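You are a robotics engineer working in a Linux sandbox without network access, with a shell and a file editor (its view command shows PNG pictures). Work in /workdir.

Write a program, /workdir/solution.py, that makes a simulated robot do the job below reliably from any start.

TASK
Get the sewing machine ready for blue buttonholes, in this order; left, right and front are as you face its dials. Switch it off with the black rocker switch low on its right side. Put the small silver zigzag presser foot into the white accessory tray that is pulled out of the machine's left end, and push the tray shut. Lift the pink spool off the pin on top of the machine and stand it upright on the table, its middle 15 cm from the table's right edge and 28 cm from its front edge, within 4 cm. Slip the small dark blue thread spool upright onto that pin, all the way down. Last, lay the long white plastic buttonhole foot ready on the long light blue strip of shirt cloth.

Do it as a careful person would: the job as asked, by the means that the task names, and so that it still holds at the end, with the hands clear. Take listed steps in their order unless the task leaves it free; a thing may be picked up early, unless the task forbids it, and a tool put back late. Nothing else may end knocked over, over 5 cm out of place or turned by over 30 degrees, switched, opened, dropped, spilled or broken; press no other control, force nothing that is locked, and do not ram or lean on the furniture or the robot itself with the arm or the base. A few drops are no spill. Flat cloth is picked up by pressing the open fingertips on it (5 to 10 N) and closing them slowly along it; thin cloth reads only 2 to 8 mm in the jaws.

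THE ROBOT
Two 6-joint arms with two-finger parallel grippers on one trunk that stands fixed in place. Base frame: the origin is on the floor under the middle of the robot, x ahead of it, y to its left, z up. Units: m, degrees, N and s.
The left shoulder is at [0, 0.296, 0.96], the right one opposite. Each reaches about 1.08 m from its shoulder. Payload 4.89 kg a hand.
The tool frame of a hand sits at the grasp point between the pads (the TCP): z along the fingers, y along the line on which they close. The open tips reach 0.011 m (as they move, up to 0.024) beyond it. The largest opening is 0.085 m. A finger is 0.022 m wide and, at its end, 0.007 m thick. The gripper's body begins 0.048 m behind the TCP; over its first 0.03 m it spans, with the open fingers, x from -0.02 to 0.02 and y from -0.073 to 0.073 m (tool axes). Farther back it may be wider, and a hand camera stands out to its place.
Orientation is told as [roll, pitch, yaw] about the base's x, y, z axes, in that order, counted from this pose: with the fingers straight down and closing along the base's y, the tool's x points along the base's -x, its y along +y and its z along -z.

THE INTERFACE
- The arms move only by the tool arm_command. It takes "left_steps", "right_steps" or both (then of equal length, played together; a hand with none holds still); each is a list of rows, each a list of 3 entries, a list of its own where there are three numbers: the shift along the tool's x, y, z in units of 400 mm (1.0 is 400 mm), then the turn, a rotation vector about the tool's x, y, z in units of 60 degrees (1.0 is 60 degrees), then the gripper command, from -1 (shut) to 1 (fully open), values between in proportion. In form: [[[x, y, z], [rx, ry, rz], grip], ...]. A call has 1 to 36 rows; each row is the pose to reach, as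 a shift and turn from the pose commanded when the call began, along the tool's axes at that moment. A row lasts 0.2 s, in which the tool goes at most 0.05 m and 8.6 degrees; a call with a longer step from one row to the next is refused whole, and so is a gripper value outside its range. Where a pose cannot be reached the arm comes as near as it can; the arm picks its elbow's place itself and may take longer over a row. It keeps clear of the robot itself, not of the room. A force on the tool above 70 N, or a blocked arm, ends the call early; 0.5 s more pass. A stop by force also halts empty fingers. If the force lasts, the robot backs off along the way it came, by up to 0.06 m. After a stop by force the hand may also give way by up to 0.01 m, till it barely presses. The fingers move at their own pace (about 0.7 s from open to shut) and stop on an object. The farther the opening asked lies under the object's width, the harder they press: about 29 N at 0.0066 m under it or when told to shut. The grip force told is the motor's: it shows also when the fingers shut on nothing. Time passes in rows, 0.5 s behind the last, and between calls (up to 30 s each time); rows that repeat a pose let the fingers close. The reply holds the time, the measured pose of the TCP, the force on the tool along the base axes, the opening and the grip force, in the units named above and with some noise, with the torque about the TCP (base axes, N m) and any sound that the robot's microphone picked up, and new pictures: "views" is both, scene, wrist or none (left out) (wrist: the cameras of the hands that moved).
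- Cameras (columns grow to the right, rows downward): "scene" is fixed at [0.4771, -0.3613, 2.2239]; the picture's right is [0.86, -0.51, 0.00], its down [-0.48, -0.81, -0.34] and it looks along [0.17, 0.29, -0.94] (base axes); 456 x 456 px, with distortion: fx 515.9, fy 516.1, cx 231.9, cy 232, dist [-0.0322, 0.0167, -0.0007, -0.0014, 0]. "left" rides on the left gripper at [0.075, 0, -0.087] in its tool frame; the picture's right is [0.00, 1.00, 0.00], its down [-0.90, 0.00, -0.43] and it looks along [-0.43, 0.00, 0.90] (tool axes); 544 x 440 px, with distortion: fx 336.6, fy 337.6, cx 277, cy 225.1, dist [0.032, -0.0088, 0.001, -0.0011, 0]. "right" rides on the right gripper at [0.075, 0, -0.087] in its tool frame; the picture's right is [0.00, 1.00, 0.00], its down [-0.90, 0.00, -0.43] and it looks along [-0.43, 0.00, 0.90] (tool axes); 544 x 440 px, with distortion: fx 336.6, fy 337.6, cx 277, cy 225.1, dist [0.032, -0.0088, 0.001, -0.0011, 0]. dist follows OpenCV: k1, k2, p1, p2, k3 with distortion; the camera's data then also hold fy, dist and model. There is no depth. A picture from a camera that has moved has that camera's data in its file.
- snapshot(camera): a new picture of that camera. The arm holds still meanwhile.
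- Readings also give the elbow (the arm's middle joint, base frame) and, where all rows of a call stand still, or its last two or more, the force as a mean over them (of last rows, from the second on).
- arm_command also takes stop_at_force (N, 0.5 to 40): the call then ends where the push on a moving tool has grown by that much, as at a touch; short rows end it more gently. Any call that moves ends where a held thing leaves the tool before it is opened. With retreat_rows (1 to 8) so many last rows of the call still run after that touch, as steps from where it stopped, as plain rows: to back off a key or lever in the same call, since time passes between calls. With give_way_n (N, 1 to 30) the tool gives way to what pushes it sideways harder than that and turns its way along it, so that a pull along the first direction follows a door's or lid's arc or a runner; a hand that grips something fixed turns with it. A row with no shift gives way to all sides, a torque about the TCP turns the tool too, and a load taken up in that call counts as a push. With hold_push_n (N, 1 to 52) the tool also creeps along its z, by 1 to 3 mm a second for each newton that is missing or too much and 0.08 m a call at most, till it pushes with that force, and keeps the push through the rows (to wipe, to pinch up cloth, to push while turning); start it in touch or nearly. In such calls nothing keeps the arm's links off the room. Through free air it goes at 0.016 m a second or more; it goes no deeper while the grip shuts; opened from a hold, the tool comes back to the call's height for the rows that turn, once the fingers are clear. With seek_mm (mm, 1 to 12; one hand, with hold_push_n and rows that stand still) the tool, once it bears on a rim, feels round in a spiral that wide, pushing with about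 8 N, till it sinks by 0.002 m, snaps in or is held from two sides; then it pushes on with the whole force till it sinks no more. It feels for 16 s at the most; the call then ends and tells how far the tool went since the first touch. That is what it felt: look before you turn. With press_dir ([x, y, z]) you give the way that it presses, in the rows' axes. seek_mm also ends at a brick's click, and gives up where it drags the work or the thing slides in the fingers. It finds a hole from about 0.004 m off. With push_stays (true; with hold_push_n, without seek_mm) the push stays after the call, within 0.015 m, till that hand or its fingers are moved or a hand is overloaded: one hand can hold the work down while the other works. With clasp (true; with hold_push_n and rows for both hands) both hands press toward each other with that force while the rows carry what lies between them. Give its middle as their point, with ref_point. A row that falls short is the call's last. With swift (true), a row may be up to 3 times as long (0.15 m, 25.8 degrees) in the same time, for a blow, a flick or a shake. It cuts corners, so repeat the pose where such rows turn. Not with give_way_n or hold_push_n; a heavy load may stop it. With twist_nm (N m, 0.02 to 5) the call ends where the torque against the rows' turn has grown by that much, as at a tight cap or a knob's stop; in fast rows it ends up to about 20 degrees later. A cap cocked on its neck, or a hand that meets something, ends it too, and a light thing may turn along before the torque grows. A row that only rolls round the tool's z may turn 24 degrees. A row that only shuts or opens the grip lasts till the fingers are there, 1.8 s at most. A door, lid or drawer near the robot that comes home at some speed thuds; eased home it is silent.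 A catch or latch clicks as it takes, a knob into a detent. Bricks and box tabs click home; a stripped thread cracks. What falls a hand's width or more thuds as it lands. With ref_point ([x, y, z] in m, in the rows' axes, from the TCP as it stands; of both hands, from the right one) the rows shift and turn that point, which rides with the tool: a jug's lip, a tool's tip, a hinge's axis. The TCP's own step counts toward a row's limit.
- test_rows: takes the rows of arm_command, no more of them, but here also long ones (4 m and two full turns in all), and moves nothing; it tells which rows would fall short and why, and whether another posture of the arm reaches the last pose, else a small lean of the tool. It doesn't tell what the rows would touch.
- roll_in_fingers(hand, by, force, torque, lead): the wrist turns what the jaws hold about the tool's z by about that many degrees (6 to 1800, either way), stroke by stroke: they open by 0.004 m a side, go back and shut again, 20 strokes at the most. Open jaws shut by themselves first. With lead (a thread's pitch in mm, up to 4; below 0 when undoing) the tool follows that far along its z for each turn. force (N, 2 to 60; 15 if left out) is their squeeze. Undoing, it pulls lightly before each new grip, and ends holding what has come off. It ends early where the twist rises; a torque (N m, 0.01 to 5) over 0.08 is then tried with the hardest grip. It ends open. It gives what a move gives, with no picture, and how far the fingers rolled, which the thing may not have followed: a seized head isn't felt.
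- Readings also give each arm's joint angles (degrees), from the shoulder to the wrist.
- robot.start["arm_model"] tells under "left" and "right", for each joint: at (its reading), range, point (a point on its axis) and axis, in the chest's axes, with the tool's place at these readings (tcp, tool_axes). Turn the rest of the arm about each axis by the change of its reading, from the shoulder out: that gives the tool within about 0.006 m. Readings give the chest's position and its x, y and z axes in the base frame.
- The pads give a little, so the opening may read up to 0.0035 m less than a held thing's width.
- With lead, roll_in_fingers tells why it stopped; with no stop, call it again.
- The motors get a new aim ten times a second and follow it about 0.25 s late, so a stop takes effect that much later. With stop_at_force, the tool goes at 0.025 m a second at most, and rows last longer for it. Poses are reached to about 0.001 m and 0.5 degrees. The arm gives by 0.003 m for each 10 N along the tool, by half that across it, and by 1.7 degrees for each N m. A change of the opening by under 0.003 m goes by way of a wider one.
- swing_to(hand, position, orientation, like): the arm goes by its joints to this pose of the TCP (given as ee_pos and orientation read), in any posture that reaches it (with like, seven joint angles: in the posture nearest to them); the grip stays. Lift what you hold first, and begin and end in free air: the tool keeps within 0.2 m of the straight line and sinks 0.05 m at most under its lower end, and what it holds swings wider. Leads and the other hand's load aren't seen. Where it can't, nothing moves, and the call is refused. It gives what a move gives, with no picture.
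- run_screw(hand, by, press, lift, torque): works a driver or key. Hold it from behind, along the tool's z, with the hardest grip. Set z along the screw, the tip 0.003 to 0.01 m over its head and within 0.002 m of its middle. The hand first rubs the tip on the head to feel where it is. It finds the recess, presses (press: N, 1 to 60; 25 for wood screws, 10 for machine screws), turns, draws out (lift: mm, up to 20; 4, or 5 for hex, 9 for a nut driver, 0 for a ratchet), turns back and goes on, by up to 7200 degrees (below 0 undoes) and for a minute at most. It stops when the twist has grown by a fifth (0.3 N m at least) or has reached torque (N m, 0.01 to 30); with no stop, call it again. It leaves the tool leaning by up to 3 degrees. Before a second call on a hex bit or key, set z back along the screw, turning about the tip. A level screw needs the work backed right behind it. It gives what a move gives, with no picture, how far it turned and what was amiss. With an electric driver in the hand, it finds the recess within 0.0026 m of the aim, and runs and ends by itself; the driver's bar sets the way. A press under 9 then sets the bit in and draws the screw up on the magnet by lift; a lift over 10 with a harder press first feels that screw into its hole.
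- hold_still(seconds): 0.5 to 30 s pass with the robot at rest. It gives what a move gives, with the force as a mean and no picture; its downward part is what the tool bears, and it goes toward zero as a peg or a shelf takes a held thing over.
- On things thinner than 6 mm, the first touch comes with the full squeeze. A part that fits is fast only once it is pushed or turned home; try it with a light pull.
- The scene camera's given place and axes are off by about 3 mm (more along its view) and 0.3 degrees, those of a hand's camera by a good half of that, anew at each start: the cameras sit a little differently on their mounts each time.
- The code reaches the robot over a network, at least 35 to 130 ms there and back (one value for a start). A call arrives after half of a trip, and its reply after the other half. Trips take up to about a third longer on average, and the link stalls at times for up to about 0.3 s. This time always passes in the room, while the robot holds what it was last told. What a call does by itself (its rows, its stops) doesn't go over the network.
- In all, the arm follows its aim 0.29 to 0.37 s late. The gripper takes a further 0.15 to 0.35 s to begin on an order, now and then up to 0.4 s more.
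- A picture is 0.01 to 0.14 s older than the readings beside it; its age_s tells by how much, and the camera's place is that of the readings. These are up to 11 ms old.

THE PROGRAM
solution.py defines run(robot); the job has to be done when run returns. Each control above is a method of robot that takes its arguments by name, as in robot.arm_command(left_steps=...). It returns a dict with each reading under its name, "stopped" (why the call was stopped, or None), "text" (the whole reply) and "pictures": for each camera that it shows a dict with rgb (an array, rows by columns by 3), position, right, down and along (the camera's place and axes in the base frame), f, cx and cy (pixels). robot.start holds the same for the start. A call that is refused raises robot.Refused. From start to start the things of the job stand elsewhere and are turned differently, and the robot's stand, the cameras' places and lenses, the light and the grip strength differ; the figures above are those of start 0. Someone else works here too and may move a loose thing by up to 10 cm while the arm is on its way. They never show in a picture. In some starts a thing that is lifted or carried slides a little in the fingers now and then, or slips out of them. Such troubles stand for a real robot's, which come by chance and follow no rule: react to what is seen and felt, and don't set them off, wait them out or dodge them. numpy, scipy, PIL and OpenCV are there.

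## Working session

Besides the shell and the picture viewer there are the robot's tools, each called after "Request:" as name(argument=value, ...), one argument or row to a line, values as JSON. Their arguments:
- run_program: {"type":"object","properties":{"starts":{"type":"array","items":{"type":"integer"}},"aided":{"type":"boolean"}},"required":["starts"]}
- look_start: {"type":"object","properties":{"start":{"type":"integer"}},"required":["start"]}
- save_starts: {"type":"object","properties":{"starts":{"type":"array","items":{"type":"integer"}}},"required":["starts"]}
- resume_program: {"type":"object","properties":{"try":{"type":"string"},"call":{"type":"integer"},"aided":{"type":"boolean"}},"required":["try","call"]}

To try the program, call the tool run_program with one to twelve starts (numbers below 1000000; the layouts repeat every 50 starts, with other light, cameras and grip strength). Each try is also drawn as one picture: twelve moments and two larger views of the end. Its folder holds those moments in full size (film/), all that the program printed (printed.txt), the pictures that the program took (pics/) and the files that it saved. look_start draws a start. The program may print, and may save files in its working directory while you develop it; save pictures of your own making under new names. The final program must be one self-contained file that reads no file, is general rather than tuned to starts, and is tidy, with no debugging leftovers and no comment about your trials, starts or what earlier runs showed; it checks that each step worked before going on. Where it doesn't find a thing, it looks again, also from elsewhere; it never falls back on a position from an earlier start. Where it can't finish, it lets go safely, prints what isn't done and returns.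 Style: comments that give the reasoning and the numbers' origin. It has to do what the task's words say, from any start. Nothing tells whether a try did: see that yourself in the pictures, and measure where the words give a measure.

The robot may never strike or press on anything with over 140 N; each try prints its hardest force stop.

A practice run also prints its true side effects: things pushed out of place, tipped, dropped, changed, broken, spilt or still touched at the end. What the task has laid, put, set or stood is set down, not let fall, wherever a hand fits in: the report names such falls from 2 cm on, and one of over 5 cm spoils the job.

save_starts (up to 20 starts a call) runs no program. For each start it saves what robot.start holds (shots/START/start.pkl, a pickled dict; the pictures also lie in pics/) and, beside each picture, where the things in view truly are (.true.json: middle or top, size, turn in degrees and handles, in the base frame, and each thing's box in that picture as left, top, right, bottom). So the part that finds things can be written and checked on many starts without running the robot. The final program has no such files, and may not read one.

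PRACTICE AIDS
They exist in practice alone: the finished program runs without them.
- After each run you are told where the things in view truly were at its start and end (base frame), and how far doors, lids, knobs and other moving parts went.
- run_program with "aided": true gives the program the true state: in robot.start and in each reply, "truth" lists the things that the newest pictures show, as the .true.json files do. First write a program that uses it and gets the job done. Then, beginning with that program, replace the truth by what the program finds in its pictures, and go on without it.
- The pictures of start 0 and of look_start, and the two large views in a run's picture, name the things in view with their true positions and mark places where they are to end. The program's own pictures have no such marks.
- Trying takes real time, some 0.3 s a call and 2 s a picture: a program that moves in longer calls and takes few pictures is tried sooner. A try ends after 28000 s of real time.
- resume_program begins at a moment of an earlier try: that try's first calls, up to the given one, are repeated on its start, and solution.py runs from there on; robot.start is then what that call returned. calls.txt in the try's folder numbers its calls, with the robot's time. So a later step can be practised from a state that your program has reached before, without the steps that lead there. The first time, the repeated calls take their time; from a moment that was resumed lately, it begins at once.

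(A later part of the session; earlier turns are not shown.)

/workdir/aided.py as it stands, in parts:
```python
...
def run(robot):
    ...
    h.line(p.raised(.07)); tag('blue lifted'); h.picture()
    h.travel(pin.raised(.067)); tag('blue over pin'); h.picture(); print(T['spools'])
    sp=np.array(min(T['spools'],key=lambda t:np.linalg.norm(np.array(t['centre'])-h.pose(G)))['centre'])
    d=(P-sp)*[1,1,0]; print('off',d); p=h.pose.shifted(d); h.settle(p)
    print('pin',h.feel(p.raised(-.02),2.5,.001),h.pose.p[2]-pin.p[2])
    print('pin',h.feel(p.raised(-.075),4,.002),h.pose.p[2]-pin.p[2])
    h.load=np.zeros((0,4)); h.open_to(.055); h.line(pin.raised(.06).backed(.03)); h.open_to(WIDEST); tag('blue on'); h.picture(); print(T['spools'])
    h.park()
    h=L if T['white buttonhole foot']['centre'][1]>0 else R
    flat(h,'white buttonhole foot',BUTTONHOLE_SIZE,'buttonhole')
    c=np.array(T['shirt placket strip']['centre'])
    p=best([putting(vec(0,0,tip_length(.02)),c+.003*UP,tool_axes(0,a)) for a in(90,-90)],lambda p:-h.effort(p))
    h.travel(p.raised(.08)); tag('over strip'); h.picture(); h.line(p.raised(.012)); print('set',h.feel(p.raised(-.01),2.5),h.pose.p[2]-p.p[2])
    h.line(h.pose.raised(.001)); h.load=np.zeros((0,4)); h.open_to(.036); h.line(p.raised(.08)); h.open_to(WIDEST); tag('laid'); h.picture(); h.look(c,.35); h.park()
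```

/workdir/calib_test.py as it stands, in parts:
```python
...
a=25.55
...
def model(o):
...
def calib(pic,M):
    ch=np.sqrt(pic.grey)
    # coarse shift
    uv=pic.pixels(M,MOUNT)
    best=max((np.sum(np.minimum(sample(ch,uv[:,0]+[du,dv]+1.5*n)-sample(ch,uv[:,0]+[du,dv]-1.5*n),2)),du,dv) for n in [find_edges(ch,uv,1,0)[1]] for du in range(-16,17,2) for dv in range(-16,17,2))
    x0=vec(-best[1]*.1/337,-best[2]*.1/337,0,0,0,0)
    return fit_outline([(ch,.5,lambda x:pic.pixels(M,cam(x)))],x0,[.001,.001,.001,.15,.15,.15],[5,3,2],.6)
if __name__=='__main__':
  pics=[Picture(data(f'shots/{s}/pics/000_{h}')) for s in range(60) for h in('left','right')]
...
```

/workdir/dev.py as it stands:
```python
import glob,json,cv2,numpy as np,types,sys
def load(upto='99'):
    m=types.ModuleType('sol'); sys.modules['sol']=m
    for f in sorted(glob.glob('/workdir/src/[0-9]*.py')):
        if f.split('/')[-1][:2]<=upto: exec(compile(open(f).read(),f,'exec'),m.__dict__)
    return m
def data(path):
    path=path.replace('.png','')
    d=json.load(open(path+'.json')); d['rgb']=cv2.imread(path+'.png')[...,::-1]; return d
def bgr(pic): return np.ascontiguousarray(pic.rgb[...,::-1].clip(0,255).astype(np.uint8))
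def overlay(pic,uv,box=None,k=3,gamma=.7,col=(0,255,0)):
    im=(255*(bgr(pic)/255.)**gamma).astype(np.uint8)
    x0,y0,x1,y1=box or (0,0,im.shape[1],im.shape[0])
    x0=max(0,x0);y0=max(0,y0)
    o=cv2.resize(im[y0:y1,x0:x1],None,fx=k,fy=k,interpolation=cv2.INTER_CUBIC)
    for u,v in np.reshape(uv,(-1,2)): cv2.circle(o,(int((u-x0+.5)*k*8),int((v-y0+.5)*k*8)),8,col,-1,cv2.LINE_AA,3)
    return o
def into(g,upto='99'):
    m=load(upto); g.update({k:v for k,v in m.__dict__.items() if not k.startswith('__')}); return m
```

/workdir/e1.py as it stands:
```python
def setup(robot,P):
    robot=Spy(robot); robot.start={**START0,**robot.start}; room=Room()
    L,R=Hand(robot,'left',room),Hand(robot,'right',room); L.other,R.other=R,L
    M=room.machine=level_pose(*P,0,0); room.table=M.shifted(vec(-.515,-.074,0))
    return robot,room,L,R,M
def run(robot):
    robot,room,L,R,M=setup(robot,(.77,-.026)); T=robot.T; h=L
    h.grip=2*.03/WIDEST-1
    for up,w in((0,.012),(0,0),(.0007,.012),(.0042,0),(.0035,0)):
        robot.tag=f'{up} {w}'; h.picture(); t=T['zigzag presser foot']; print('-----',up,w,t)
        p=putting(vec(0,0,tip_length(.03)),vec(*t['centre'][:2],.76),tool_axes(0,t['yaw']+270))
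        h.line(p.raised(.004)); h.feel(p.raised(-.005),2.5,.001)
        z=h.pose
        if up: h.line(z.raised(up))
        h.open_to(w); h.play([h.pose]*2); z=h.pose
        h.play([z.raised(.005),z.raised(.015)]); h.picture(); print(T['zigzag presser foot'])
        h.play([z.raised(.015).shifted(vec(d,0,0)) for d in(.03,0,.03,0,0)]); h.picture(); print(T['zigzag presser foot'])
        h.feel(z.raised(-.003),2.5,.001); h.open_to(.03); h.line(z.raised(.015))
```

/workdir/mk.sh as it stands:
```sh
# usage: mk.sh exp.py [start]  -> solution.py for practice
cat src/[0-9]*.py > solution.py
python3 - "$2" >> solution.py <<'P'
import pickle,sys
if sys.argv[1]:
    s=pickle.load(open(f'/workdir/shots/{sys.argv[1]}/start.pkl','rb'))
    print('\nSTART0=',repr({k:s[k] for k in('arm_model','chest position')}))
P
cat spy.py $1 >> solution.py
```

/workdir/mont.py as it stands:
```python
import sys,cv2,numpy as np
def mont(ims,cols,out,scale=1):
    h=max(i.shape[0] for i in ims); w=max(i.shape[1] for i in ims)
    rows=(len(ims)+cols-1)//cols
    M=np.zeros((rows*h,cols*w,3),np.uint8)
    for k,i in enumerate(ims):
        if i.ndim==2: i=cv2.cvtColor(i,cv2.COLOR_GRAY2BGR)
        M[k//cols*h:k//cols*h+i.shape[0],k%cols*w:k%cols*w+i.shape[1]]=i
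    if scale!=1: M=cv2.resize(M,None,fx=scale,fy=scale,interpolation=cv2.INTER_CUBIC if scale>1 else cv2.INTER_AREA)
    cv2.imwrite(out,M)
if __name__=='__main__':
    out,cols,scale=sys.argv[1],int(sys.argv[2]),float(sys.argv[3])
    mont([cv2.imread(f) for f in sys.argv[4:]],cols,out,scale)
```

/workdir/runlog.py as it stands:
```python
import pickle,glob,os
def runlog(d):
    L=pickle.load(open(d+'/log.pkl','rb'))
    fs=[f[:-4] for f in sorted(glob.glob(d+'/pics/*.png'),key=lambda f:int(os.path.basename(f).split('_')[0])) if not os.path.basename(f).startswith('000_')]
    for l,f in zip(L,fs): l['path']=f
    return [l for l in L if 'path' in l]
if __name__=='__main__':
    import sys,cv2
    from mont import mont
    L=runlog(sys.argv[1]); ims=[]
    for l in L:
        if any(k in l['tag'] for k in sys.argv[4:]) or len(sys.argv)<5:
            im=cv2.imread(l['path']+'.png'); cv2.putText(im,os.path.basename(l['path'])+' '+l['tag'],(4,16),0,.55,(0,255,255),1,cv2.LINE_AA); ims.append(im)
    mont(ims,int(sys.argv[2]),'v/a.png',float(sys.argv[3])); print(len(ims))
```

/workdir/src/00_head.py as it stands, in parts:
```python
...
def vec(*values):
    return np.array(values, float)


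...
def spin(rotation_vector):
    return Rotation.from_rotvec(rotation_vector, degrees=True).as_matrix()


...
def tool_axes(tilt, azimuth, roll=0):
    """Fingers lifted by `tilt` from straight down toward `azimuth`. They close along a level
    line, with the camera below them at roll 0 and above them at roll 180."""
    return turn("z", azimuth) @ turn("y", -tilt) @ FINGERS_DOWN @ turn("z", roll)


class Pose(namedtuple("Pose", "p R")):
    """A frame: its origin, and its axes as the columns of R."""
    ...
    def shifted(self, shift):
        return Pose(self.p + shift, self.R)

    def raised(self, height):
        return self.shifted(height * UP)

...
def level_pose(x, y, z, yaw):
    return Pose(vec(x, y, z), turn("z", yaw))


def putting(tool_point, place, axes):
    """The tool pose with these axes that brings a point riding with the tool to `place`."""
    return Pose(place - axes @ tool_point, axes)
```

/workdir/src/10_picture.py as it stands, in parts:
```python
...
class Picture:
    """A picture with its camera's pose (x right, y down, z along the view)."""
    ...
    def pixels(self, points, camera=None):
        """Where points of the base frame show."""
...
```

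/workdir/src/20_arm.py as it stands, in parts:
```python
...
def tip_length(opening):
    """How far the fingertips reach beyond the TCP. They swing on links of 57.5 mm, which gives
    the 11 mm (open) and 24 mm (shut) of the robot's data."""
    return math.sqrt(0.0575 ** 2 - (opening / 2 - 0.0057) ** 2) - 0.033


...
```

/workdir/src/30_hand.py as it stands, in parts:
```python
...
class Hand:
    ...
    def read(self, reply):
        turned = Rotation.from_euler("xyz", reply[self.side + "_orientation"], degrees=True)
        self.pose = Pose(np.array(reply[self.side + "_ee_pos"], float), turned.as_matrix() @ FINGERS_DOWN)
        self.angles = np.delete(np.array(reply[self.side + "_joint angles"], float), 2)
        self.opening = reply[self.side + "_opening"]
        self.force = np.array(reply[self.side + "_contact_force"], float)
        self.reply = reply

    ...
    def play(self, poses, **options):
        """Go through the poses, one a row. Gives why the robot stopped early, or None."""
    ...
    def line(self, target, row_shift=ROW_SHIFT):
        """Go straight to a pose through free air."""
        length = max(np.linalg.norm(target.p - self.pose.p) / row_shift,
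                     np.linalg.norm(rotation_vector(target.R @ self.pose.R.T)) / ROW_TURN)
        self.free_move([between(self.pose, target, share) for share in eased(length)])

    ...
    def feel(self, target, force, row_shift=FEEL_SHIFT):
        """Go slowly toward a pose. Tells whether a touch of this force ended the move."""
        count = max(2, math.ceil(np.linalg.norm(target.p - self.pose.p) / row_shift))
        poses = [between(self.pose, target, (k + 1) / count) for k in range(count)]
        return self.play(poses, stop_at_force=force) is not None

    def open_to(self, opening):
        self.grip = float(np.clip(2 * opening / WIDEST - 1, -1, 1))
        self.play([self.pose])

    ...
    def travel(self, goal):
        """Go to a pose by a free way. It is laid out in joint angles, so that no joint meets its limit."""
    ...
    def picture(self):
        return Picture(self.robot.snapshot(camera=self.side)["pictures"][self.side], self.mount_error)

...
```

```bash
cd /workdir && cat > short.sh <<'E'
sed -E "s/stopped in row ([0-9]+) \((left|right) hand\): the force on the tool changed by as muc[a-z ]*/TOUCH\1/; s/ \[\]$//; s/'stop_at_force'/saf/; s/'size': \[[^]]*\], //g; s/'name': //g; s/ \{\} / /" $1 | cut -c1-${2:-200}
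E
bash short.sh runs/007_start6/printed.txt | grep -v snapshot | head -52
```

```text
----- 0 0.012 {'zigzag presser foot', 'centre': [0.48, 0.175, 0.763], 'yaw': 61.0, 'tilt': 0, 'foot_top_z': [0.76, 0.766]}
  2 55.4 left 2 [0.48, 0.1749, 0.7872] [0.2, 0.2, -29.1] F [0.0, -0.4, 0.5] w 0.0296 0.0 
  3 57.0 left 9 {saf: 2.5} [0.4803, 0.1744, 0.7834] [0.2, 0.2, -29.1] F [-0.7, -0.2, 0.4] w 0.0296 0.1 TOUCH6[]
  4 58.4 left 1 [0.4804, 0.1744, 0.7843] [0.2, 0.2, -29.1] F [0.3, -0.1, 3.3] w 0.0161 11.4 
  5 59.5 left 2 [0.4803, 0.1744, 0.7843] [0.2, 0.2, -29.1] F [-0.1, -0.1, 2.1] w 0.0161 11.1 
  6 60.6 left 2 [0.481, 0.1746, 0.7988] [0.2, 0.2, -29.1] F [-0.3, 0.0, 0.2] w 0.0161 11.1 
{'zigzag presser foot', 'centre': [0.481, 0.175, 0.777], 'yaw': 60.0, 'tilt': 1, 'foot_top_z': [0.774, 0.78]}
  8 62.4 left 5 [0.4803, 0.1742, 0.7986] [0.2, 0.2, -29.1] F [-0.5, -0.7, 0.0] w 0.0161 11.6 
{'zigzag presser foot', 'centre': [0.48, 0.175, 0.777], 'yaw': 60.0, 'tilt': 1, 'foot_top_z': [0.773, 0.78]}
  10 66.8 left 18 {saf: 2.5} [0.4799, 0.1749, 0.7847] [0.2, 0.2, -29.1] F [-0.1, 0.2, 0.1] w 0.0161 11.8 TOUCH18[]
  11 68.1 left 1 [0.4799, 0.1749, 0.7847] [0.2, 0.2, -29.1] F [0.7, 0.0, -0.9] w 0.0301 0.0 
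  12 69.2 left 2 [0.4797, 0.1748, 0.7995] [0.2, 0.2, -29.1] F [0.0, -0.1, -0.4] w 0.0301 0.0 
----- 0 0 {'zigzag presser foot', 'centre': [0.48, 0.175, 0.763], 'yaw': 60.0, 'tilt': 0, 'foot_top_z': [0.76, 0.766]}
  14 70.4 left 2 [0.4796, 0.1751, 0.7877] [-0.1, 0.0, -30.0] F [-0.8, 0.7, -0.1] w 0.0301 0.0 
  15 72.3 left 9 {saf: 2.5} [0.4811, 0.1745, 0.7834] [-0.1, 0.0, -30.0] F [0.1, 0.0, 0.7] w 0.0301 0.0 TOUCH6[]
  16 73.9 left 1 [0.4813, 0.1747, 0.7845] [-0.1, 0.0, -30.0] F [0.2, 0.4, 2.7] w 0.0161 36.4 
  17 75.0 left 2 [0.4812, 0.1746, 0.7845] [-0.1, 0.1, -30.0] F [0.1, 0.3, 3.1] w 0.0161 36.8 
  18 76.1 left 2 [0.4803, 0.1744, 0.798] [-0.1, 0.0, -30.0] F [0.3, 0.4, -0.5] w 0.0161 36.7 
{'zigzag presser foot', 'centre': [0.479, 0.175, 0.776], 'yaw': 60.0, 'tilt': 1, 'foot_top_z': [0.773, 0.779]}
  20 77.9 left 5 [0.4814, 0.1754, 0.7986] [-0.1, 0.0, -30.0] F [0.3, -0.8, 0.7] w 0.0161 36.9 
{'zigzag presser foot', 'centre': [0.48, 0.176, 0.777], 'yaw': 60.0, 'tilt': 1, 'foot_top_z': [0.774, 0.78]}
  22 82.2 left 18 {saf: 2.5} [0.4809, 0.1743, 0.785] [-0.1, 0.0, -30.0] F [0.2, 0.1, -0.1] w 0.0161 36.4 TOUCH18[]
  23 83.5 left 1 [0.4809, 0.1743, 0.785] [-0.1, 0.0, -30.0] F [-0.3, -0.2, 0.0] w 0.0304 0.2 
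  24 84.6 left 2 [0.4817, 0.1746, 0.7996] [-0.1, 0.0, -30.0] F [-1.1, -0.1, 0.1] w 0.0304 0.0 
----- 0.0007 0.012 {'zigzag presser foot', 'centre': [0.48, 0.175, 0.763], 'yaw': 60.0, 'tilt': 0, 'foot_top_z': [0.76, 0.766]}
  26 85.8 left 2 [0.48, 0.1747, 0.7874] [-0.1, 0.0, -30.0] F [0.3, 0.1, 0.3] w 0.0304 0.0 
  27 87.8 left 9 {saf: 2.5} [0.4799, 0.175, 0.7835] [-0.1, 0.0, -30.0] F [0.6, -0.1, 0.9] w 0.0304 0.0 TOUCH7[]
  28 88.9 left 2 [0.4801, 0.1748, 0.7848] [-0.1, 0.0, -30.0] F [0.5, -0.1, 0.3] w 0.0304 0.0 
  29 90.8 left 1 [0.4801, 0.1748, 0.7851] [-0.1, 0.1, -30.0] F [0.1, 0.0, 0.5] w 0.0159 13.6 
  30 91.9 left 2 [0.4801, 0.1748, 0.7851] [-0.1, 0.1, -30.0] F [0.4, 0.0, 1.3] w 0.0159 14.0 
  31 93.0 left 2 [0.4791, 0.1759, 0.7998] [-0.1, 0.1, -30.0] F [-0.2, 0.0, 0.2] w 0.0159 13.8 
{'zigzag presser foot', 'centre': [0.479, 0.176, 0.778], 'yaw': 61.0, 'tilt': 1, 'foot_top_z': [0.775, 0.781]}
  33 94.8 left 5 [0.4804, 0.1729, 0.8] [-0.1, 0.1, -30.0] F [0.1, 0.8, 0.8] w 0.0159 14.2 
{'zigzag presser foot', 'centre': [0.48, 0.173, 0.778], 'yaw': 61.0, 'tilt': 1, 'foot_top_z': [0.775, 0.781]}
  35 99.2 left 19 {saf: 2.5} [0.4805, 0.1756, 0.7846] [-0.1, 0.1, -30.0] F [-0.4, 0.0, -0.3] w 0.0159 14.0 TOUCH18[]
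  36 100.5 left 1 [0.4805, 0.1756, 0.7847] [-0.1, 0.1, -30.0] F [0.2, -0.9, 1.0] w 0.0299 0.1 
  37 101.5 left 2 [0.4798, 0.1742, 0.8001] [-0.1, 0.0, -30.0] F [0.4, 0.1, -0.3] w 0.0299 0.1 
----- 0.0042 0 {'zigzag presser foot', 'centre': [0.48, 0.175, 0.763], 'yaw': 61.0, 'tilt': 0, 'foot_top_z': [0.76, 0.766]}
  39 102.8 left 2 [0.4806, 0.1753, 0.7876] [-0.1, 0.2, -28.9] F [-0.4, -0.7, 0.8] w 0.0299 0.0 
  40 104.7 left 9 {saf: 2.5} [0.4796, 0.175, 0.7837] [0.0, 0.1, -28.9] F [0.2, 0.1, 0.5] w 0.0299 0.0 TOUCH7[]
  41 105.8 left 2 [0.4804, 0.1754, 0.7878] [-0.1, 0.1, -28.9] F [-0.3, 0.3, 0.2] w 0.0299 0.0 
  42 107.3 left 1 [0.4804, 0.1753, 0.7895] [-0.1, 0.1, -28.9] F [-1.2, -0.6, 5.4] w 0.0002 27.4 
  43 108.4 left 2 [0.4805, 0.1753, 0.7895] [-0.1, 0.1, -28.9] F [-0.3, 0.1, 4.1] w 0.0002 26.6 
  44 109.5 left 2 [0.4805, 0.1757, 0.7925] [-0.1, 0.2, -28.8] F [1.5, -0.5, 0.0] w 0.0002 29.1 stopped in row 2 (left hand): the held thing left the tool; the comman
{'zigzag presser foot', 'centre': [0.481, 0.175, 0.763], 'yaw': 61.0, 'tilt': 0, 'foot_top_z': [0.76, 0.766]}
  46 111.3 left 5 [0.4808, 0.1749, 0.8053] [0.0, 0.1, -28.9] F [-0.3, -0.3, 0.0] w 0.0002 29.7 
{'zigzag presser foot', 'centre': [0.481, 0.175, 0.763], 'yaw': 61.0, 'tilt': 0, 'foot_top_z': [0.76, 0.766]}
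  48 115.6 left 19 {saf: 2.5} [0.4801, 0.175, 0.7895] [-0.1, 0.2, -28.9] F [0.2, -0.3, -0.1] w 0.0002 26.9 TOUCH18[]
  49 116.9 left 1 [0.4801, 0.175, 0.7895] [-0.1, 0.1, -28.9] F [-0.3, -0.7, -0.4] w 0.0301 0.0 
  50 118.0 left 2 [0.4803, 0.175, 0.8044] [0.0, 0.1, -28.9] F [-0.8, 0.0, 0.4] w 0.0301 0.0 
----- 0.0035 0 {'zigzag presser foot', 'centre': [0.482, 0.177, 0.763], 'yaw': 61.0, 'tilt': 0, 'foot_top_z': [0.76, 0.766]}
  52 119.2 left 2 [0.482, 0.1781, 0.7882] [-0.1, 0.2, -28.9] F [0.2, -0.3, 0.1] w 0.0301 0.0 
```

```bash
cd /workdir && cat > t1.py <<'E'
from dev import *; into(globals(),'30')
from mont import mont
import calib_test as C
def mount(path):
    pic=Picture(data(path)); M,_=C.model(np.array([.04,.3,.1,.3,.46,0,-.1])*1e-3); 
    # calib uses tool-frame camera
    f=C.calib(pic,M); print(path,(f.values*[1e3,1e3,1e3,1,1,1]).round(2),round(f.support,2))
    return Pose(f.values[:3],spin(f.values[3:]))
def ortho(pic,frame,xr,yr,res):
    X,Y=np.meshgrid(np.arange(*xr,res),np.arange(*yr,res)[::-1])
    uv=pic.pixels(frame(np.stack([X,Y,0*X],-1))).astype(np.float32)
    im=cv2.remap(bgr(pic),uv[...,0],uv[...,1],cv2.INTER_CUBIC)
    for x in np.arange(np.ceil(xr[0]*100),xr[1]*100):
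        u=int((x/100-xr[0])/res); cv2.line(im,(u,0),(u,8),(0,255,0)); cv2.putText(im,str(int(x*10)),(u-8,20),0,.35,(0,255,255))
        for y in np.arange(np.ceil(yr[0]*100),yr[1]*100):
            v=im.shape[0]-1-int((y/100-yr[0])/res); cv2.circle(im,(u,v),1,(0,255,0),-1)
    return im
if __name__=='__main__':
    d='runs/006_start6/pics/'
    me={'left':mount(d+'002_left'),'right':mount(d+'005_right')}
    ims=[]
    for f in('131_left','135_left','129_left','014_right','033_left'):
        pic=Picture(data(d+f),me[f[4:]])
        ims.append(ortho(pic,level_pose(.510,.114,.764,16),(-.065,.065),(-.02,.02),.000125))
    mont(ims,1,'v/a.png')
E
python3 t1.py
```

```text
runs/006_start6/pics/002_left [-1.26 -0.25  1.69 -0.07  0.1  -0.01] 0.97
runs/006_start6/pics/005_right [-1.07  1.78  1.9  -0.19  0.22  0.01] 0.97
```

View /workdir/v/a.png

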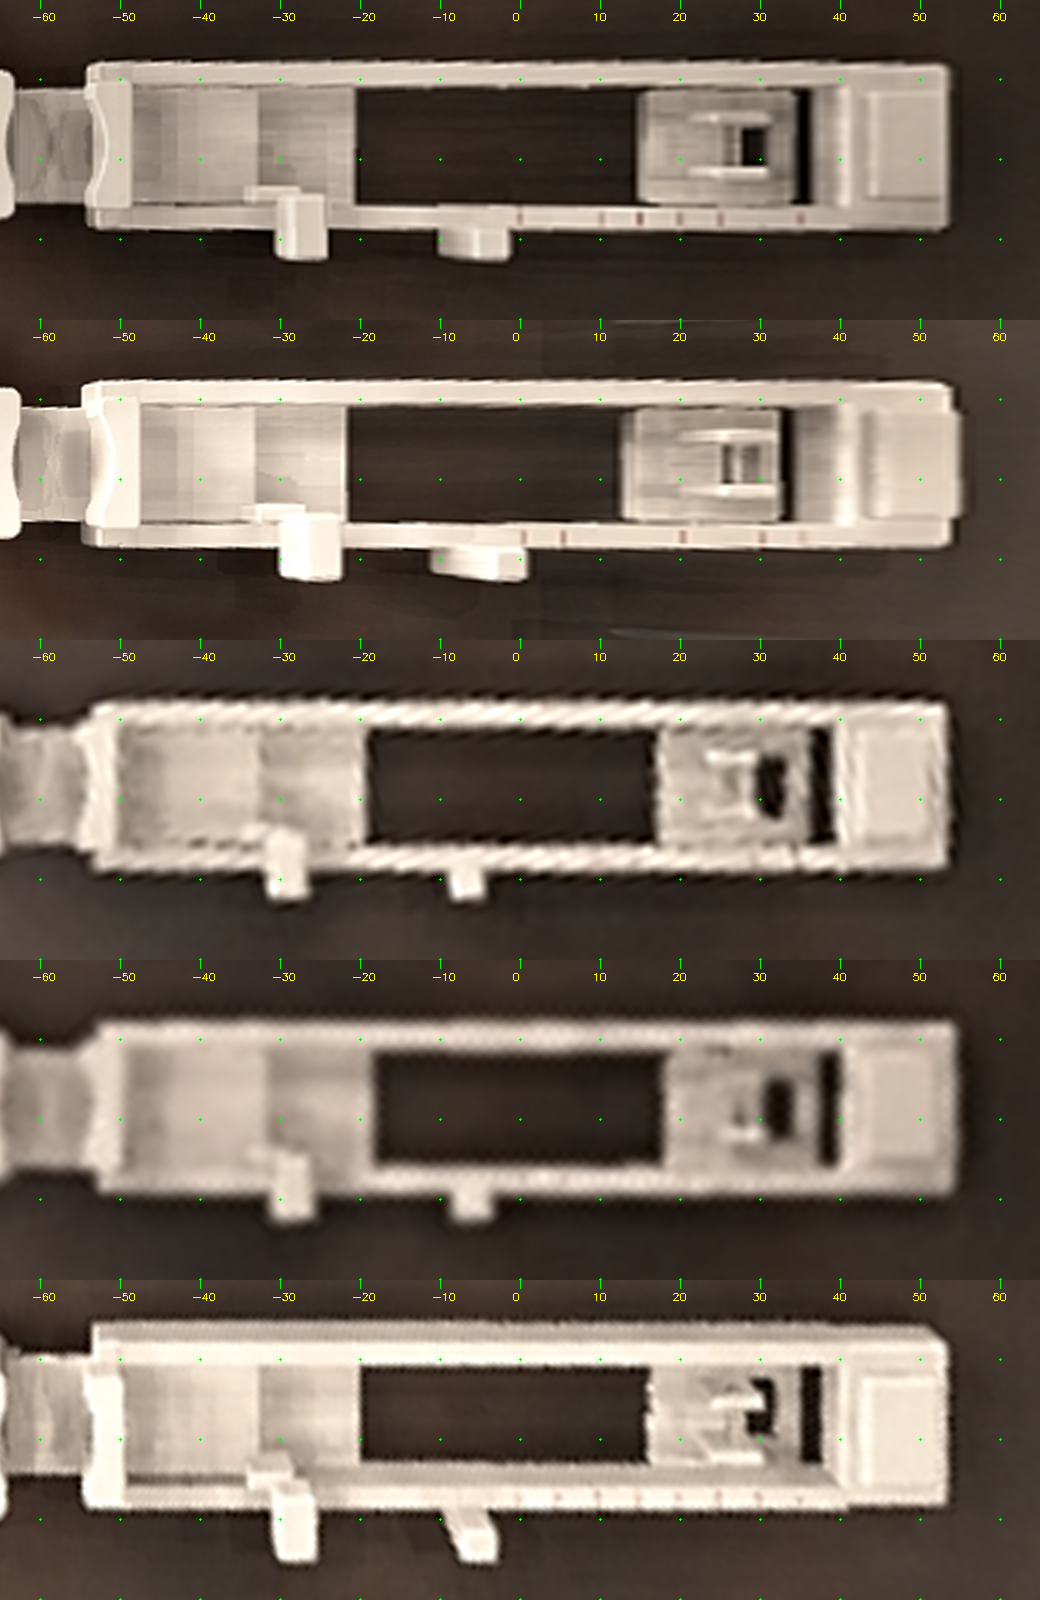

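```bash
cd /workdir && python3 - <<'E'
s=open('e1.py').read()
open('setup.py','w').write(s[:s.index('def run')])
E
cat setup.py > e2.py; cat >> e2.py <<'E'
def run(robot):
    robot,room,L,R,M=setup(robot,(.77,-.026)); T=robot.T; h=L
    N='white buttonhole foot'
    first=True
    for along,w,tilt in((.011,0,0),(.011,.016,0),(.011,0,15),(.025,0,0)):
        robot.tag=f'{along} {w}'; h.picture(); t=T[N]; print('-----',along,w,tilt,t)
        F=level_pose(*t['centre'][:2],.76,t['yaw']-90)
        p=putting(vec(np.sign(tilt)*.011,0,tip_length(.036)),F([along+(tilt>0)*-.008,.0015,0]),tool_axes(tilt,F.yaw))
        if first: h.travel(p.raised(.07)); h.open_to(.036); first=False
        h.line(p.raised(.012)); h.feel(p.raised(-.005),2.5,.0015)
        h.open_to(w); h.play([h.pose]*2); z=h.pose
        h.play([z.raised(.005),z.raised(.015),z.raised(.04),z.raised(.07)]); h.picture(); print(T[N])
        h.play([z.raised(.07).shifted(vec(d,0,0)) for d in(-.03,0,-.03,0,0)]); h.picture(); print(T[N])
        h.line(z.raised(.01)); h.feel(z.raised(-.003),2.5,.0015); h.open_to(.036); h.line(z.raised(.025))
E
bash mk.sh e2.py 6
```

```text
(no output)
```

Request:
resume_program(
  try="006_start6",
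  call=106,
  aided=true,
)

```text
start 6: the program ran to its end; ended at 266 s after 54 calls; force stops 0; side effects: spool blue tipped; spool blue was dropped, not set down; buttonhole foot was dropped, not set down; thread spool was let fall 6 cm into its place; white buttonhole foot was let fall 5 cm into its place; picture: runs/008_start6/film.png
truly, at the start (base frame, m): power switch middle [0.724, -0.099, 0.818], turned to 12.0 degrees (shut -12.0, open 12.0); zigzag presser foot middle [0.48, 0.175, 0.763], turned 61.0 degrees; accessory tray top [0.729, 0.262, 0.782], turned -90.0 degrees; accessory tray middle [0.721, 0.304, 0.812], slid to 0.1 (shut 0.0, open 0.1); thread spool middle [0.77, -0.026, 1.081], turned -59.0 degrees; table right end top [0.585, 0.09, 0.76], turned -90.0 degrees; thread spool middle [0.444, 0.013, 0.787], turned 25.0 degrees; spool pin top [0.77, -0.026, 1.054], turned -90.0 degrees; white buttonhole foot middle [0.51, 0.114, 0.764], turned 106.0 degrees; shirt placket strip middle [0.332, 0.115, 0.761]; thread tension dial middle [0.684, 0.113, 1.008], turned to -0.0 degrees (shut -50.0, open 50.0); winder spindle middle [0.726, -0.056, 1.06], turned to -0.0 degrees (shut 0.0, open 360.0); bobbin winder middle [0.726, -0.049, 1.056], slid to 0.0 (shut 0.0, open 0.01); stitch dial middle [0.681, -0.046, 1.0], turned to -60.0 degrees (shut -100.0, open 100.0); reverse key middle [0.687, 0.175, 0.972], slid to -0.0 (shut 0.0, open 0.003); start and stop key middle [0.687, 0.175, 0.946], slid to -0.0 (shut 0.0, open 0.003)
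truly, at the end (base frame, m): power switch middle [0.724, -0.099, 0.818], turned to -12.0 degrees (shut -12.0, open 12.0); accessory tray middle [0.721, 0.204, 0.812], slid to 0.0 (shut 0.0, open 0.1); thread spool middle [0.538, 0.038, 0.787], turned -13.0 degrees; table right end top [0.585, 0.09, 0.76], turned -90.0 degrees; thread spool middle [0.772, 0.007, 1.068], turned -5.0 degrees; spool pin top [0.77, -0.026, 1.054], turned -90.0 degrees; white buttonhole foot middle [0.525, 0.108, 0.764], turned -57.0 degrees; shirt placket strip middle [0.332, 0.115, 0.761]; button guide plate middle [0.48, 0.077, 0.766], slid to 0.0121 (shut 0.012, open 0.028); buttonhole foot carriage middle [0.548, 0.12, 0.766], slid to -0.0 (shut 0.0, open 0.034); spare bobbin middle [0.625, 0.225, 0.766], turned -52.0 degrees; speed slider middle [0.683, -0.046, 0.867], slid to -0.0 (shut -0.015, open 0.015); start and stop key middle [0.687, 0.175, 0.946], slid to -0.0 (shut 0.0, open 0.003); stitch length dial middle [0.681, -0.046, 0.928], turned to 45.0 degrees (shut -90.0, open 90.0); reverse key middle [0.687, 0.175, 0.972], slid to -0.0 (shut 0.0, open 0.003); thread tension dial middle [0.684, 0.113, 1.008], turned to 0.0 degrees (shut -50.0, open 50.0)
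truly, parts that move: power switch turns from -12 (shut) to 12 (open) degrees: 12 at the start, -12 to 12 on the way, -12 at the end; accessory tray slides from 0 (shut) to 100 (open) mm: 100 at the start, -0 to 100 on the way, 0 at the end; thread tension dial turns from -50 (shut) to 50 (open) degrees: -0 at the start, -0 to -0 on the way, 0 at the end; winder spindle turns from 0 (shut) to 360 (open) degrees: -0 at the start, -0 to -0 on the way, 0 at the end; bobbin winder slides from 0 (shut) to 10 (open) mm: 0 at the start, 0 to 0 on the way, 0 at the end; stitch dial turns from -100 (shut) to 100 (open) degrees: -60 at the start, -60 to -60 on the way, -60 at the end; reverse key slides from 0 (shut) to 3 (open) mm: -0 at the start, -0 to -0 on the way, -0 at the end; start and stop key slides from 0 (shut) to 3 (open) mm: -0 at the start, -0 to -0 on the way, -0 at the end
 0.8551] [-0.1, -14.9, 15.9] F [0.5, -0.4, -0.1] w 0.0001 29.0 stopped in row 2 (left hand): the held thing left the tool; the comman []
  37 snapshot left 0.011 0
{'name': 'white buttonhole foot', 'centre': [0.526, 0.109, 0.764], 'size': [0.024, 0.107, 0.009], 'yaw': -55.0, 'tilt': 175, 'foot_top_z': [0.757, 0.77]}
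  38 242.1 left 3 {} [0.5175, 0.1168, 0.7964] [-0.1, -15.0, 15.9] F [-0.5, -0.3, -0.3] w 0.0001 29.8  []
  39 243.6 left 9 {'stop_at_force': 2.5} [0.5175, 0.1172, 0.7942] [-0.1, -14.9, 15.9] F [0.5, 0.1, 1.2] w 0.0001 29.2 stopped in row 4 (left hand): the force on the tool changed by as much []
  40 245.1 left 1 {} [0.5174, 0.1172, 0.7942] [-0.1, -14.9, 15.9] F [0.2, -0.7, -0.2] w 0.0361 0.0  []
  41 246.2 left 2 {} [0.5175, 0.118, 0.8111] [-0.2, -14.9, 15.9] F [0.9, 0.5, -0.2] w 0.0361 0.0  []
  42 snapshot left 0.025 0
----- 0.025 0 0 {'name': 'white buttonhole foot', 'centre': [0.528, 0.104, 0.764], 'size': [0.024, 0.107, 0.009], 'yaw': -55.0, 'tilt': 175, 'foot_top_z': [0.757, 0.77]}
  43 252.2 left 26 {} [0.5085, 0.0876, 0.7965] [0.0, -0.2, -145.1] F [0.8, 0.7, 4.0] w 0.0361 0.3  []
  44 253.2 left 13 {'stop_at_force': 2.5} [0.5087, 0.0876, 0.7964] [0.1, -0.2, -145.1] F [-0.1, -0.3, 0.7] w 0.0361 0.2 stopped in row 2 (left hand): the force on the tool changed by as much []
  45 254.8 left 1 {} [0.5078, 0.0873, 0.7963] [0.1, -0.2, -145.1] F [-0.4, -0.3, 0.1] w 0.0 29.7  []
  46 255.8 left 2 {} [0.5078, 0.0873, 0.7963] [0.1, -0.2, -145.1] F [0.2, -0.3, 0.1] w 0.0 29.6  []
  47 257.4 left 4 {} [0.5081, 0.0874, 0.8669] [0.0, 0.1, -145.1] F [-0.4, -0.3, 0.5] w 0.0 30.5  []
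  48 snapshot left 0.025 0
{'name': 'white buttonhole foot', 'centre': [0.528, 0.104, 0.764], 'size': [0.024, 0.107, 0.009], 'yaw': -55.0, 'tilt': 175, 'foot_top_z': [0.757, 0.77]}
  49 259.1 left 5 {} [0.508, 0.0874, 0.8659] [-0.1, -0.2, -145.2] F [0.0, 0.8, 0.2] w 0.0 30.2  []
  50 snapshot left 0.025 0
{'name': 'white buttonhole foot', 'centre': [0.528, 0.104, 0.764], 'size': [0.024, 0.107, 0.009], 'yaw': -55.0, 'tilt': 175, 'foot_top_z': [0.757, 0.77]}
  51 260.5 left 3 {} [0.5073, 0.0871, 0.8066] [0.3, -0.4, -144.7] F [0.5, -0.4, 0.6] w 0.0 30.1  []
  52 263.0 left 9 {'stop_at_force': 2.5} [0.5078, 0.0869, 0.793] [-0.1, -0.2, -145.2] F [0.5, 0.2, -0.4] w 0.0 29.7  []
  53 264.6 left 1 {} [0.5078, 0.0869, 0.7931] [-0.1, -0.2, -145.2] F [-0.9, -0.9, -0.8] w 0.0363 0.1  []
  54 265.6 left 2 {} [0.508, 0.0874, 0.8211] [0.0, -0.1, -145.2] F [0.0, 0.2, -0.6] w 0.0363 0.0  []
```

```bash
cd /workdir && bash short.sh runs/008_start6/printed.txt | grep -v snapshot | head -40
```

```text
----- 0.011 0 0 {'white buttonhole foot', 'centre': [0.51, 0.114, 0.764], 'yaw': 106.0, 'tilt': 0, 'foot_top_z': [0.76, 0.769]}
  2 197.3 left 7 [0.5201, 0.1185, 0.8531] [0.0, 0.1, 16.0] F [0.2, 0.0, -0.4] w 0.0853 0.0 
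  3 199.0 left 1 [0.5201, 0.1185, 0.8531] [0.0, 0.1, 16.0] F [0.3, 1.0, 0.3] w 0.0362 0.1 
  4 200.3 left 3 [0.5202, 0.1183, 0.7944] [0.0, 0.1, 16.0] F [-0.1, -0.3, 0.6] w 0.0362 0.0 
  5 203.1 left 11 {saf: 2.5} [0.52, 0.1183, 0.7829] [0.0, 0.1, 16.0] F [0.2, 0.9, 0.0] w 0.0362 0.1 TOUCH11[]
  6 204.6 left 1 [0.5201, 0.1183, 0.784] [0.0, 0.0, 16.0] F [-1.7, 0.2, 2.7] w 0.0209 36.5 
  7 205.7 left 2 [0.5201, 0.1182, 0.784] [0.0, 0.0, 16.0] F [-1.1, 0.6, 3.2] w 0.0209 36.5 
  8 207.2 left 4 [0.52, 0.1184, 0.8527] [0.0, 0.1, 16.0] F [-0.2, 0.2, -0.2] w 0.0209 37.0 
{'white buttonhole foot', 'centre': [0.51, 0.114, 0.833], 'yaw': 106.0, 'tilt': 0, 'foot_top_z': [0.829, 0.838]}
  10 208.9 left 5 [0.5204, 0.1183, 0.8531] [-0.1, -0.3, 15.9] F [-0.7, -0.5, 0.0] w 0.0209 36.8 
{'white buttonhole foot', 'centre': [0.51, 0.113, 0.834], 'yaw': 106.0, 'tilt': 0, 'foot_top_z': [0.829, 0.838]}
  12 210.3 left 3 [0.5197, 0.1176, 0.7945] [-0.2, 0.2, 15.9] F [0.2, -0.6, 0.5] w 0.0209 36.8 
  13 213.0 left 10 {saf: 2.5} [0.5202, 0.1188, 0.7842] [0.0, 0.1, 15.9] F [-0.2, 0.0, 1.0] w 0.0209 36.6 TOUCH10[]
  14 214.3 left 1 [0.5201, 0.1188, 0.7842] [0.0, 0.2, 15.9] F [-0.4, 0.1, 0.1] w 0.0355 0.0 
  15 215.4 left 2 [0.5198, 0.1179, 0.8092] [0.0, -0.3, 15.9] F [-0.8, -0.5, 0.6] w 0.0355 0.0 
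----- 0.011 0.016 0 {'white buttonhole foot', 'centre': [0.51, 0.114, 0.764], 'yaw': 106.0, 'tilt': 0, 'foot_top_z': [0.76, 0.769]}
  17 216.6 left 2 [0.52, 0.1179, 0.7951] [0.0, 0.2, 16.4] F [0.0, -0.3, 0.0] w 0.0355 0.1 
  18 219.3 left 12 {saf: 2.5} [0.5206, 0.119, 0.7832] [0.1, -0.2, 15.9] F [0.2, 0.1, 0.4] w 0.0355 0.1 TOUCH11[]
  19 220.6 left 1 [0.5208, 0.1185, 0.7842] [0.1, -0.2, 15.9] F [-0.8, 1.3, 3.5] w 0.0207 17.6 
  20 221.7 left 2 [0.5208, 0.1185, 0.7842] [0.0, -0.2, 15.9] F [-1.1, 0.6, 3.3] w 0.0207 17.7 
  21 223.2 left 4 [0.5207, 0.1187, 0.8539] [0.1, -0.1, 15.9] F [0.1, -1.1, 0.6] w 0.0207 18.0 
{'white buttonhole foot', 'centre': [0.51, 0.114, 0.834], 'yaw': 106.0, 'tilt': 0, 'foot_top_z': [0.83, 0.839]}
  23 225.0 left 5 [0.5195, 0.1186, 0.8538] [0.1, -0.2, 15.9] F [0.5, -0.3, -0.2] w 0.0207 18.0 
{'white buttonhole foot', 'centre': [0.509, 0.114, 0.834], 'yaw': 106.0, 'tilt': 0, 'foot_top_z': [0.83, 0.839]}
  25 226.4 left 3 [0.5217, 0.1183, 0.7935] [0.1, -0.2, 15.9] F [-0.9, -0.3, 0.1] w 0.0207 17.8 
  26 228.8 left 9 {saf: 2.5} [0.5216, 0.1184, 0.784] [0.1, -0.2, 15.9] F [0.3, 0.4, 0.2] w 0.0207 18.3 TOUCH9[]
  27 230.1 left 1 [0.5216, 0.1184, 0.784] [0.1, -0.2, 15.9] F [1.0, 0.7, 0.2] w 0.036 0.0 
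  28 231.2 left 2 [0.5207, 0.1189, 0.8092] [0.0, -0.2, 15.9] F [0.2, -0.1, -0.4] w 0.036 0.0 
----- 0.011 0 15 {'white buttonhole foot', 'centre': [0.511, 0.114, 0.764], 'yaw': 106.0, 'tilt': 0, 'foot_top_z': [0.76, 0.769]}
  30 233.0 left 5 [0.5176, 0.1173, 0.798] [-0.2, -14.9, 15.9] F [-0.3, 0.0, 0.3] w 0.036 0.0 
  31 235.7 left 12 {saf: 2.5} [0.5175, 0.1174, 0.7851] [-0.1, -15.0, 15.9] F [-0.2, 0.5, 0.6] w 0.036 0.0 TOUCH11[]
  32 237.2 left 1 [0.5174, 0.1174, 0.7862] [-0.1, -14.9, 15.9] F [-0.4, 0.8, 3.4] w 0.0205 37.1 
  33 238.3 left 2 [0.5174, 0.1173, 0.7862] [-0.1, -14.9, 15.9] F [0.3, 1.3, 2.4] w 0.0205 36.7 
  34 239.8 left 4 [0.5172, 0.1176, 0.8554] [-0.2, -14.9, 15.9] F [0.4, 0.4, -0.5] w 0.0001 16.8 
{'white buttonhole foot', 'centre': [0.526, 0.109, 0.764], 'yaw': -55.0, 'tilt': 175, 'foot_top_z': [0.757, 0.77]}
  36 240.7 left 5 [0.5169, 0.1177, 0.8551] [-0.1, -14.9, 15.9] F [0.5, -0.4, -0.1] w 0.0001 29.0 stopped in row 2 (left hand): the held thing left the tool; the comman
{'white buttonhole foot', 'centre': [0.526, 0.109, 0.764], 'yaw': -55.0, 'tilt': 175, 'foot_top_z': [0.757, 0.77]}
  38 242.1 left 3 [0.5175, 0.1168, 0.7964] [-0.1, -15.0, 15.9] F [-0.5, -0.3, -0.3] w 0.0001 29.8 
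  39 243.6 left 9 {saf: 2.5} [0.5175, 0.1172, 0.7942] [-0.1, -14.9, 15.9] F [0.5, 0.1, 1.2] w 0.0001 29.2 TOUCH4[]
  40 245.1 left 1 [0.5174, 0.1172, 0.7942] [-0.1, -14.9, 15.9] F [0.2, -0.7, -0.2] w 0.0361 0.0 
```

View /workdir/runs/008_start6/film.png

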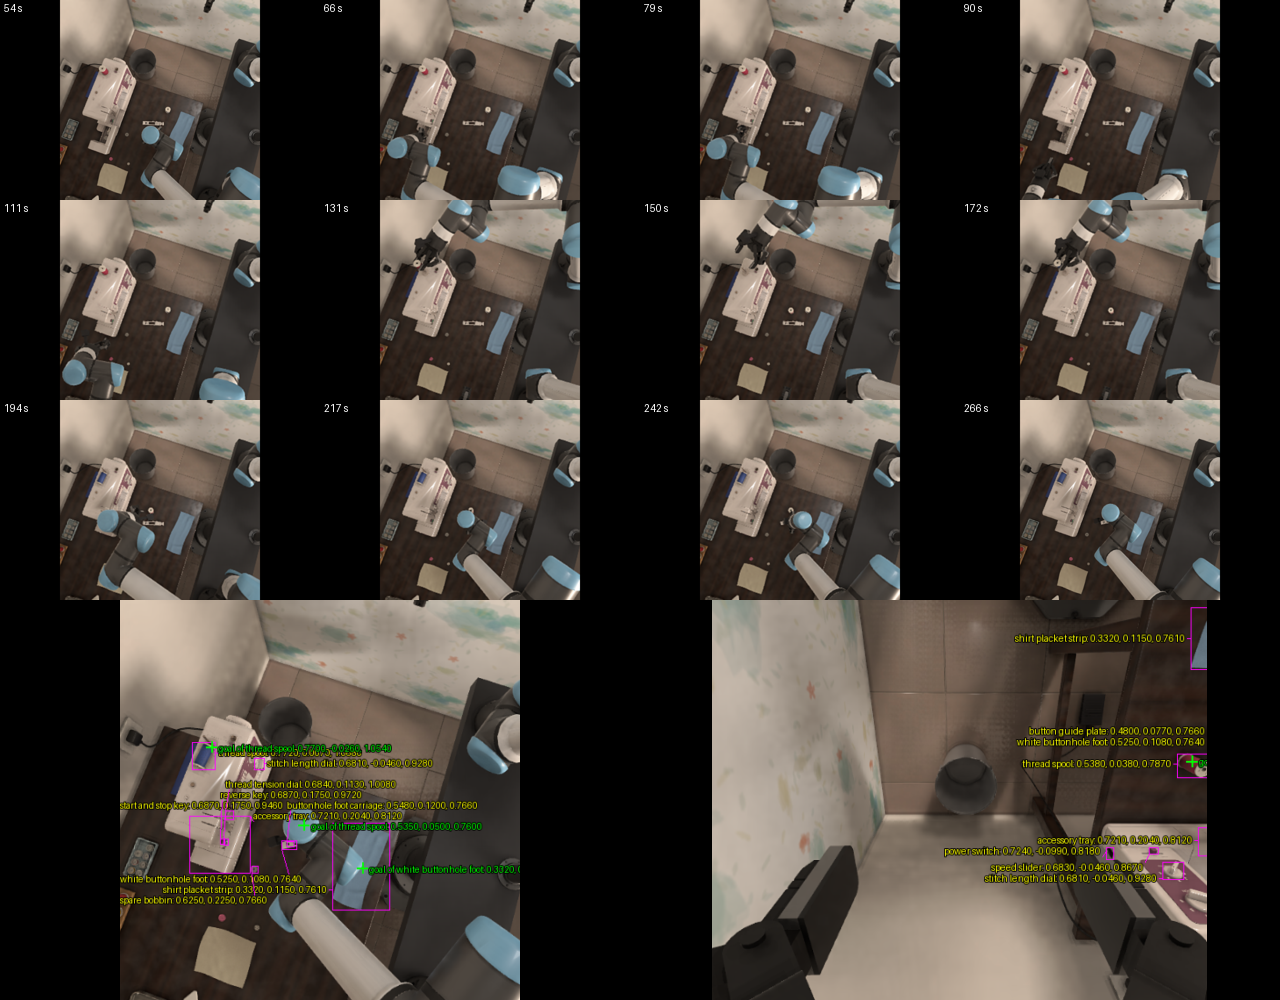

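```bash
cd /workdir && ls runs/008_start6 runs/008_start6/film | tr '\n' ' '; head -5 runs/008_start6/calls.txt; wc -l runs/008_start6/calls.txt; sed -n 90,110p runs/008_start6/calls.txt | tr '\n' ';'; python3 runlog.py runs/006_start6 4 .8 pink pin blue
```

```text
runs/008_start6: calls.txt film film.png log.pkl pics printed.txt solution.py  runs/008_start6/film: 00_54s.png 01_66s.png 02_79s.png 03_90s.png 04_111s.png 05_131s.png 06_150s.png 07_172s.png 08_194s.png 09_217s.png 10_242s.png 11_266s.png 1 2.5 s arm_command
2 2.6 s snapshot
3 5.5 s arm_command
4 5.6 s snapshot
5 8.2 s arm_command
160 runs/008_start6/calls.txt
90 165.5 s arm_command;91 167.0 s arm_command;92 167.1 s snapshot;93 172.1 s arm_command;94 172.1 s snapshot;95 173.2 s arm_command;96 174.3 s arm_command;97 175.4 s arm_command;98 178.6 s arm_command;99 179.8 s arm_command;100 181.2 s arm_command;101 182.7 s arm_command;102 184.2 s arm_command;103 184.3 s snapshot;104 190.5 s arm_command;105 194.4 s arm_command;106 194.5 s snapshot;107 194.6 s snapshot;108 197.3 s arm_command;109 199.0 s arm_command;110 200.3 s arm_command;15
```

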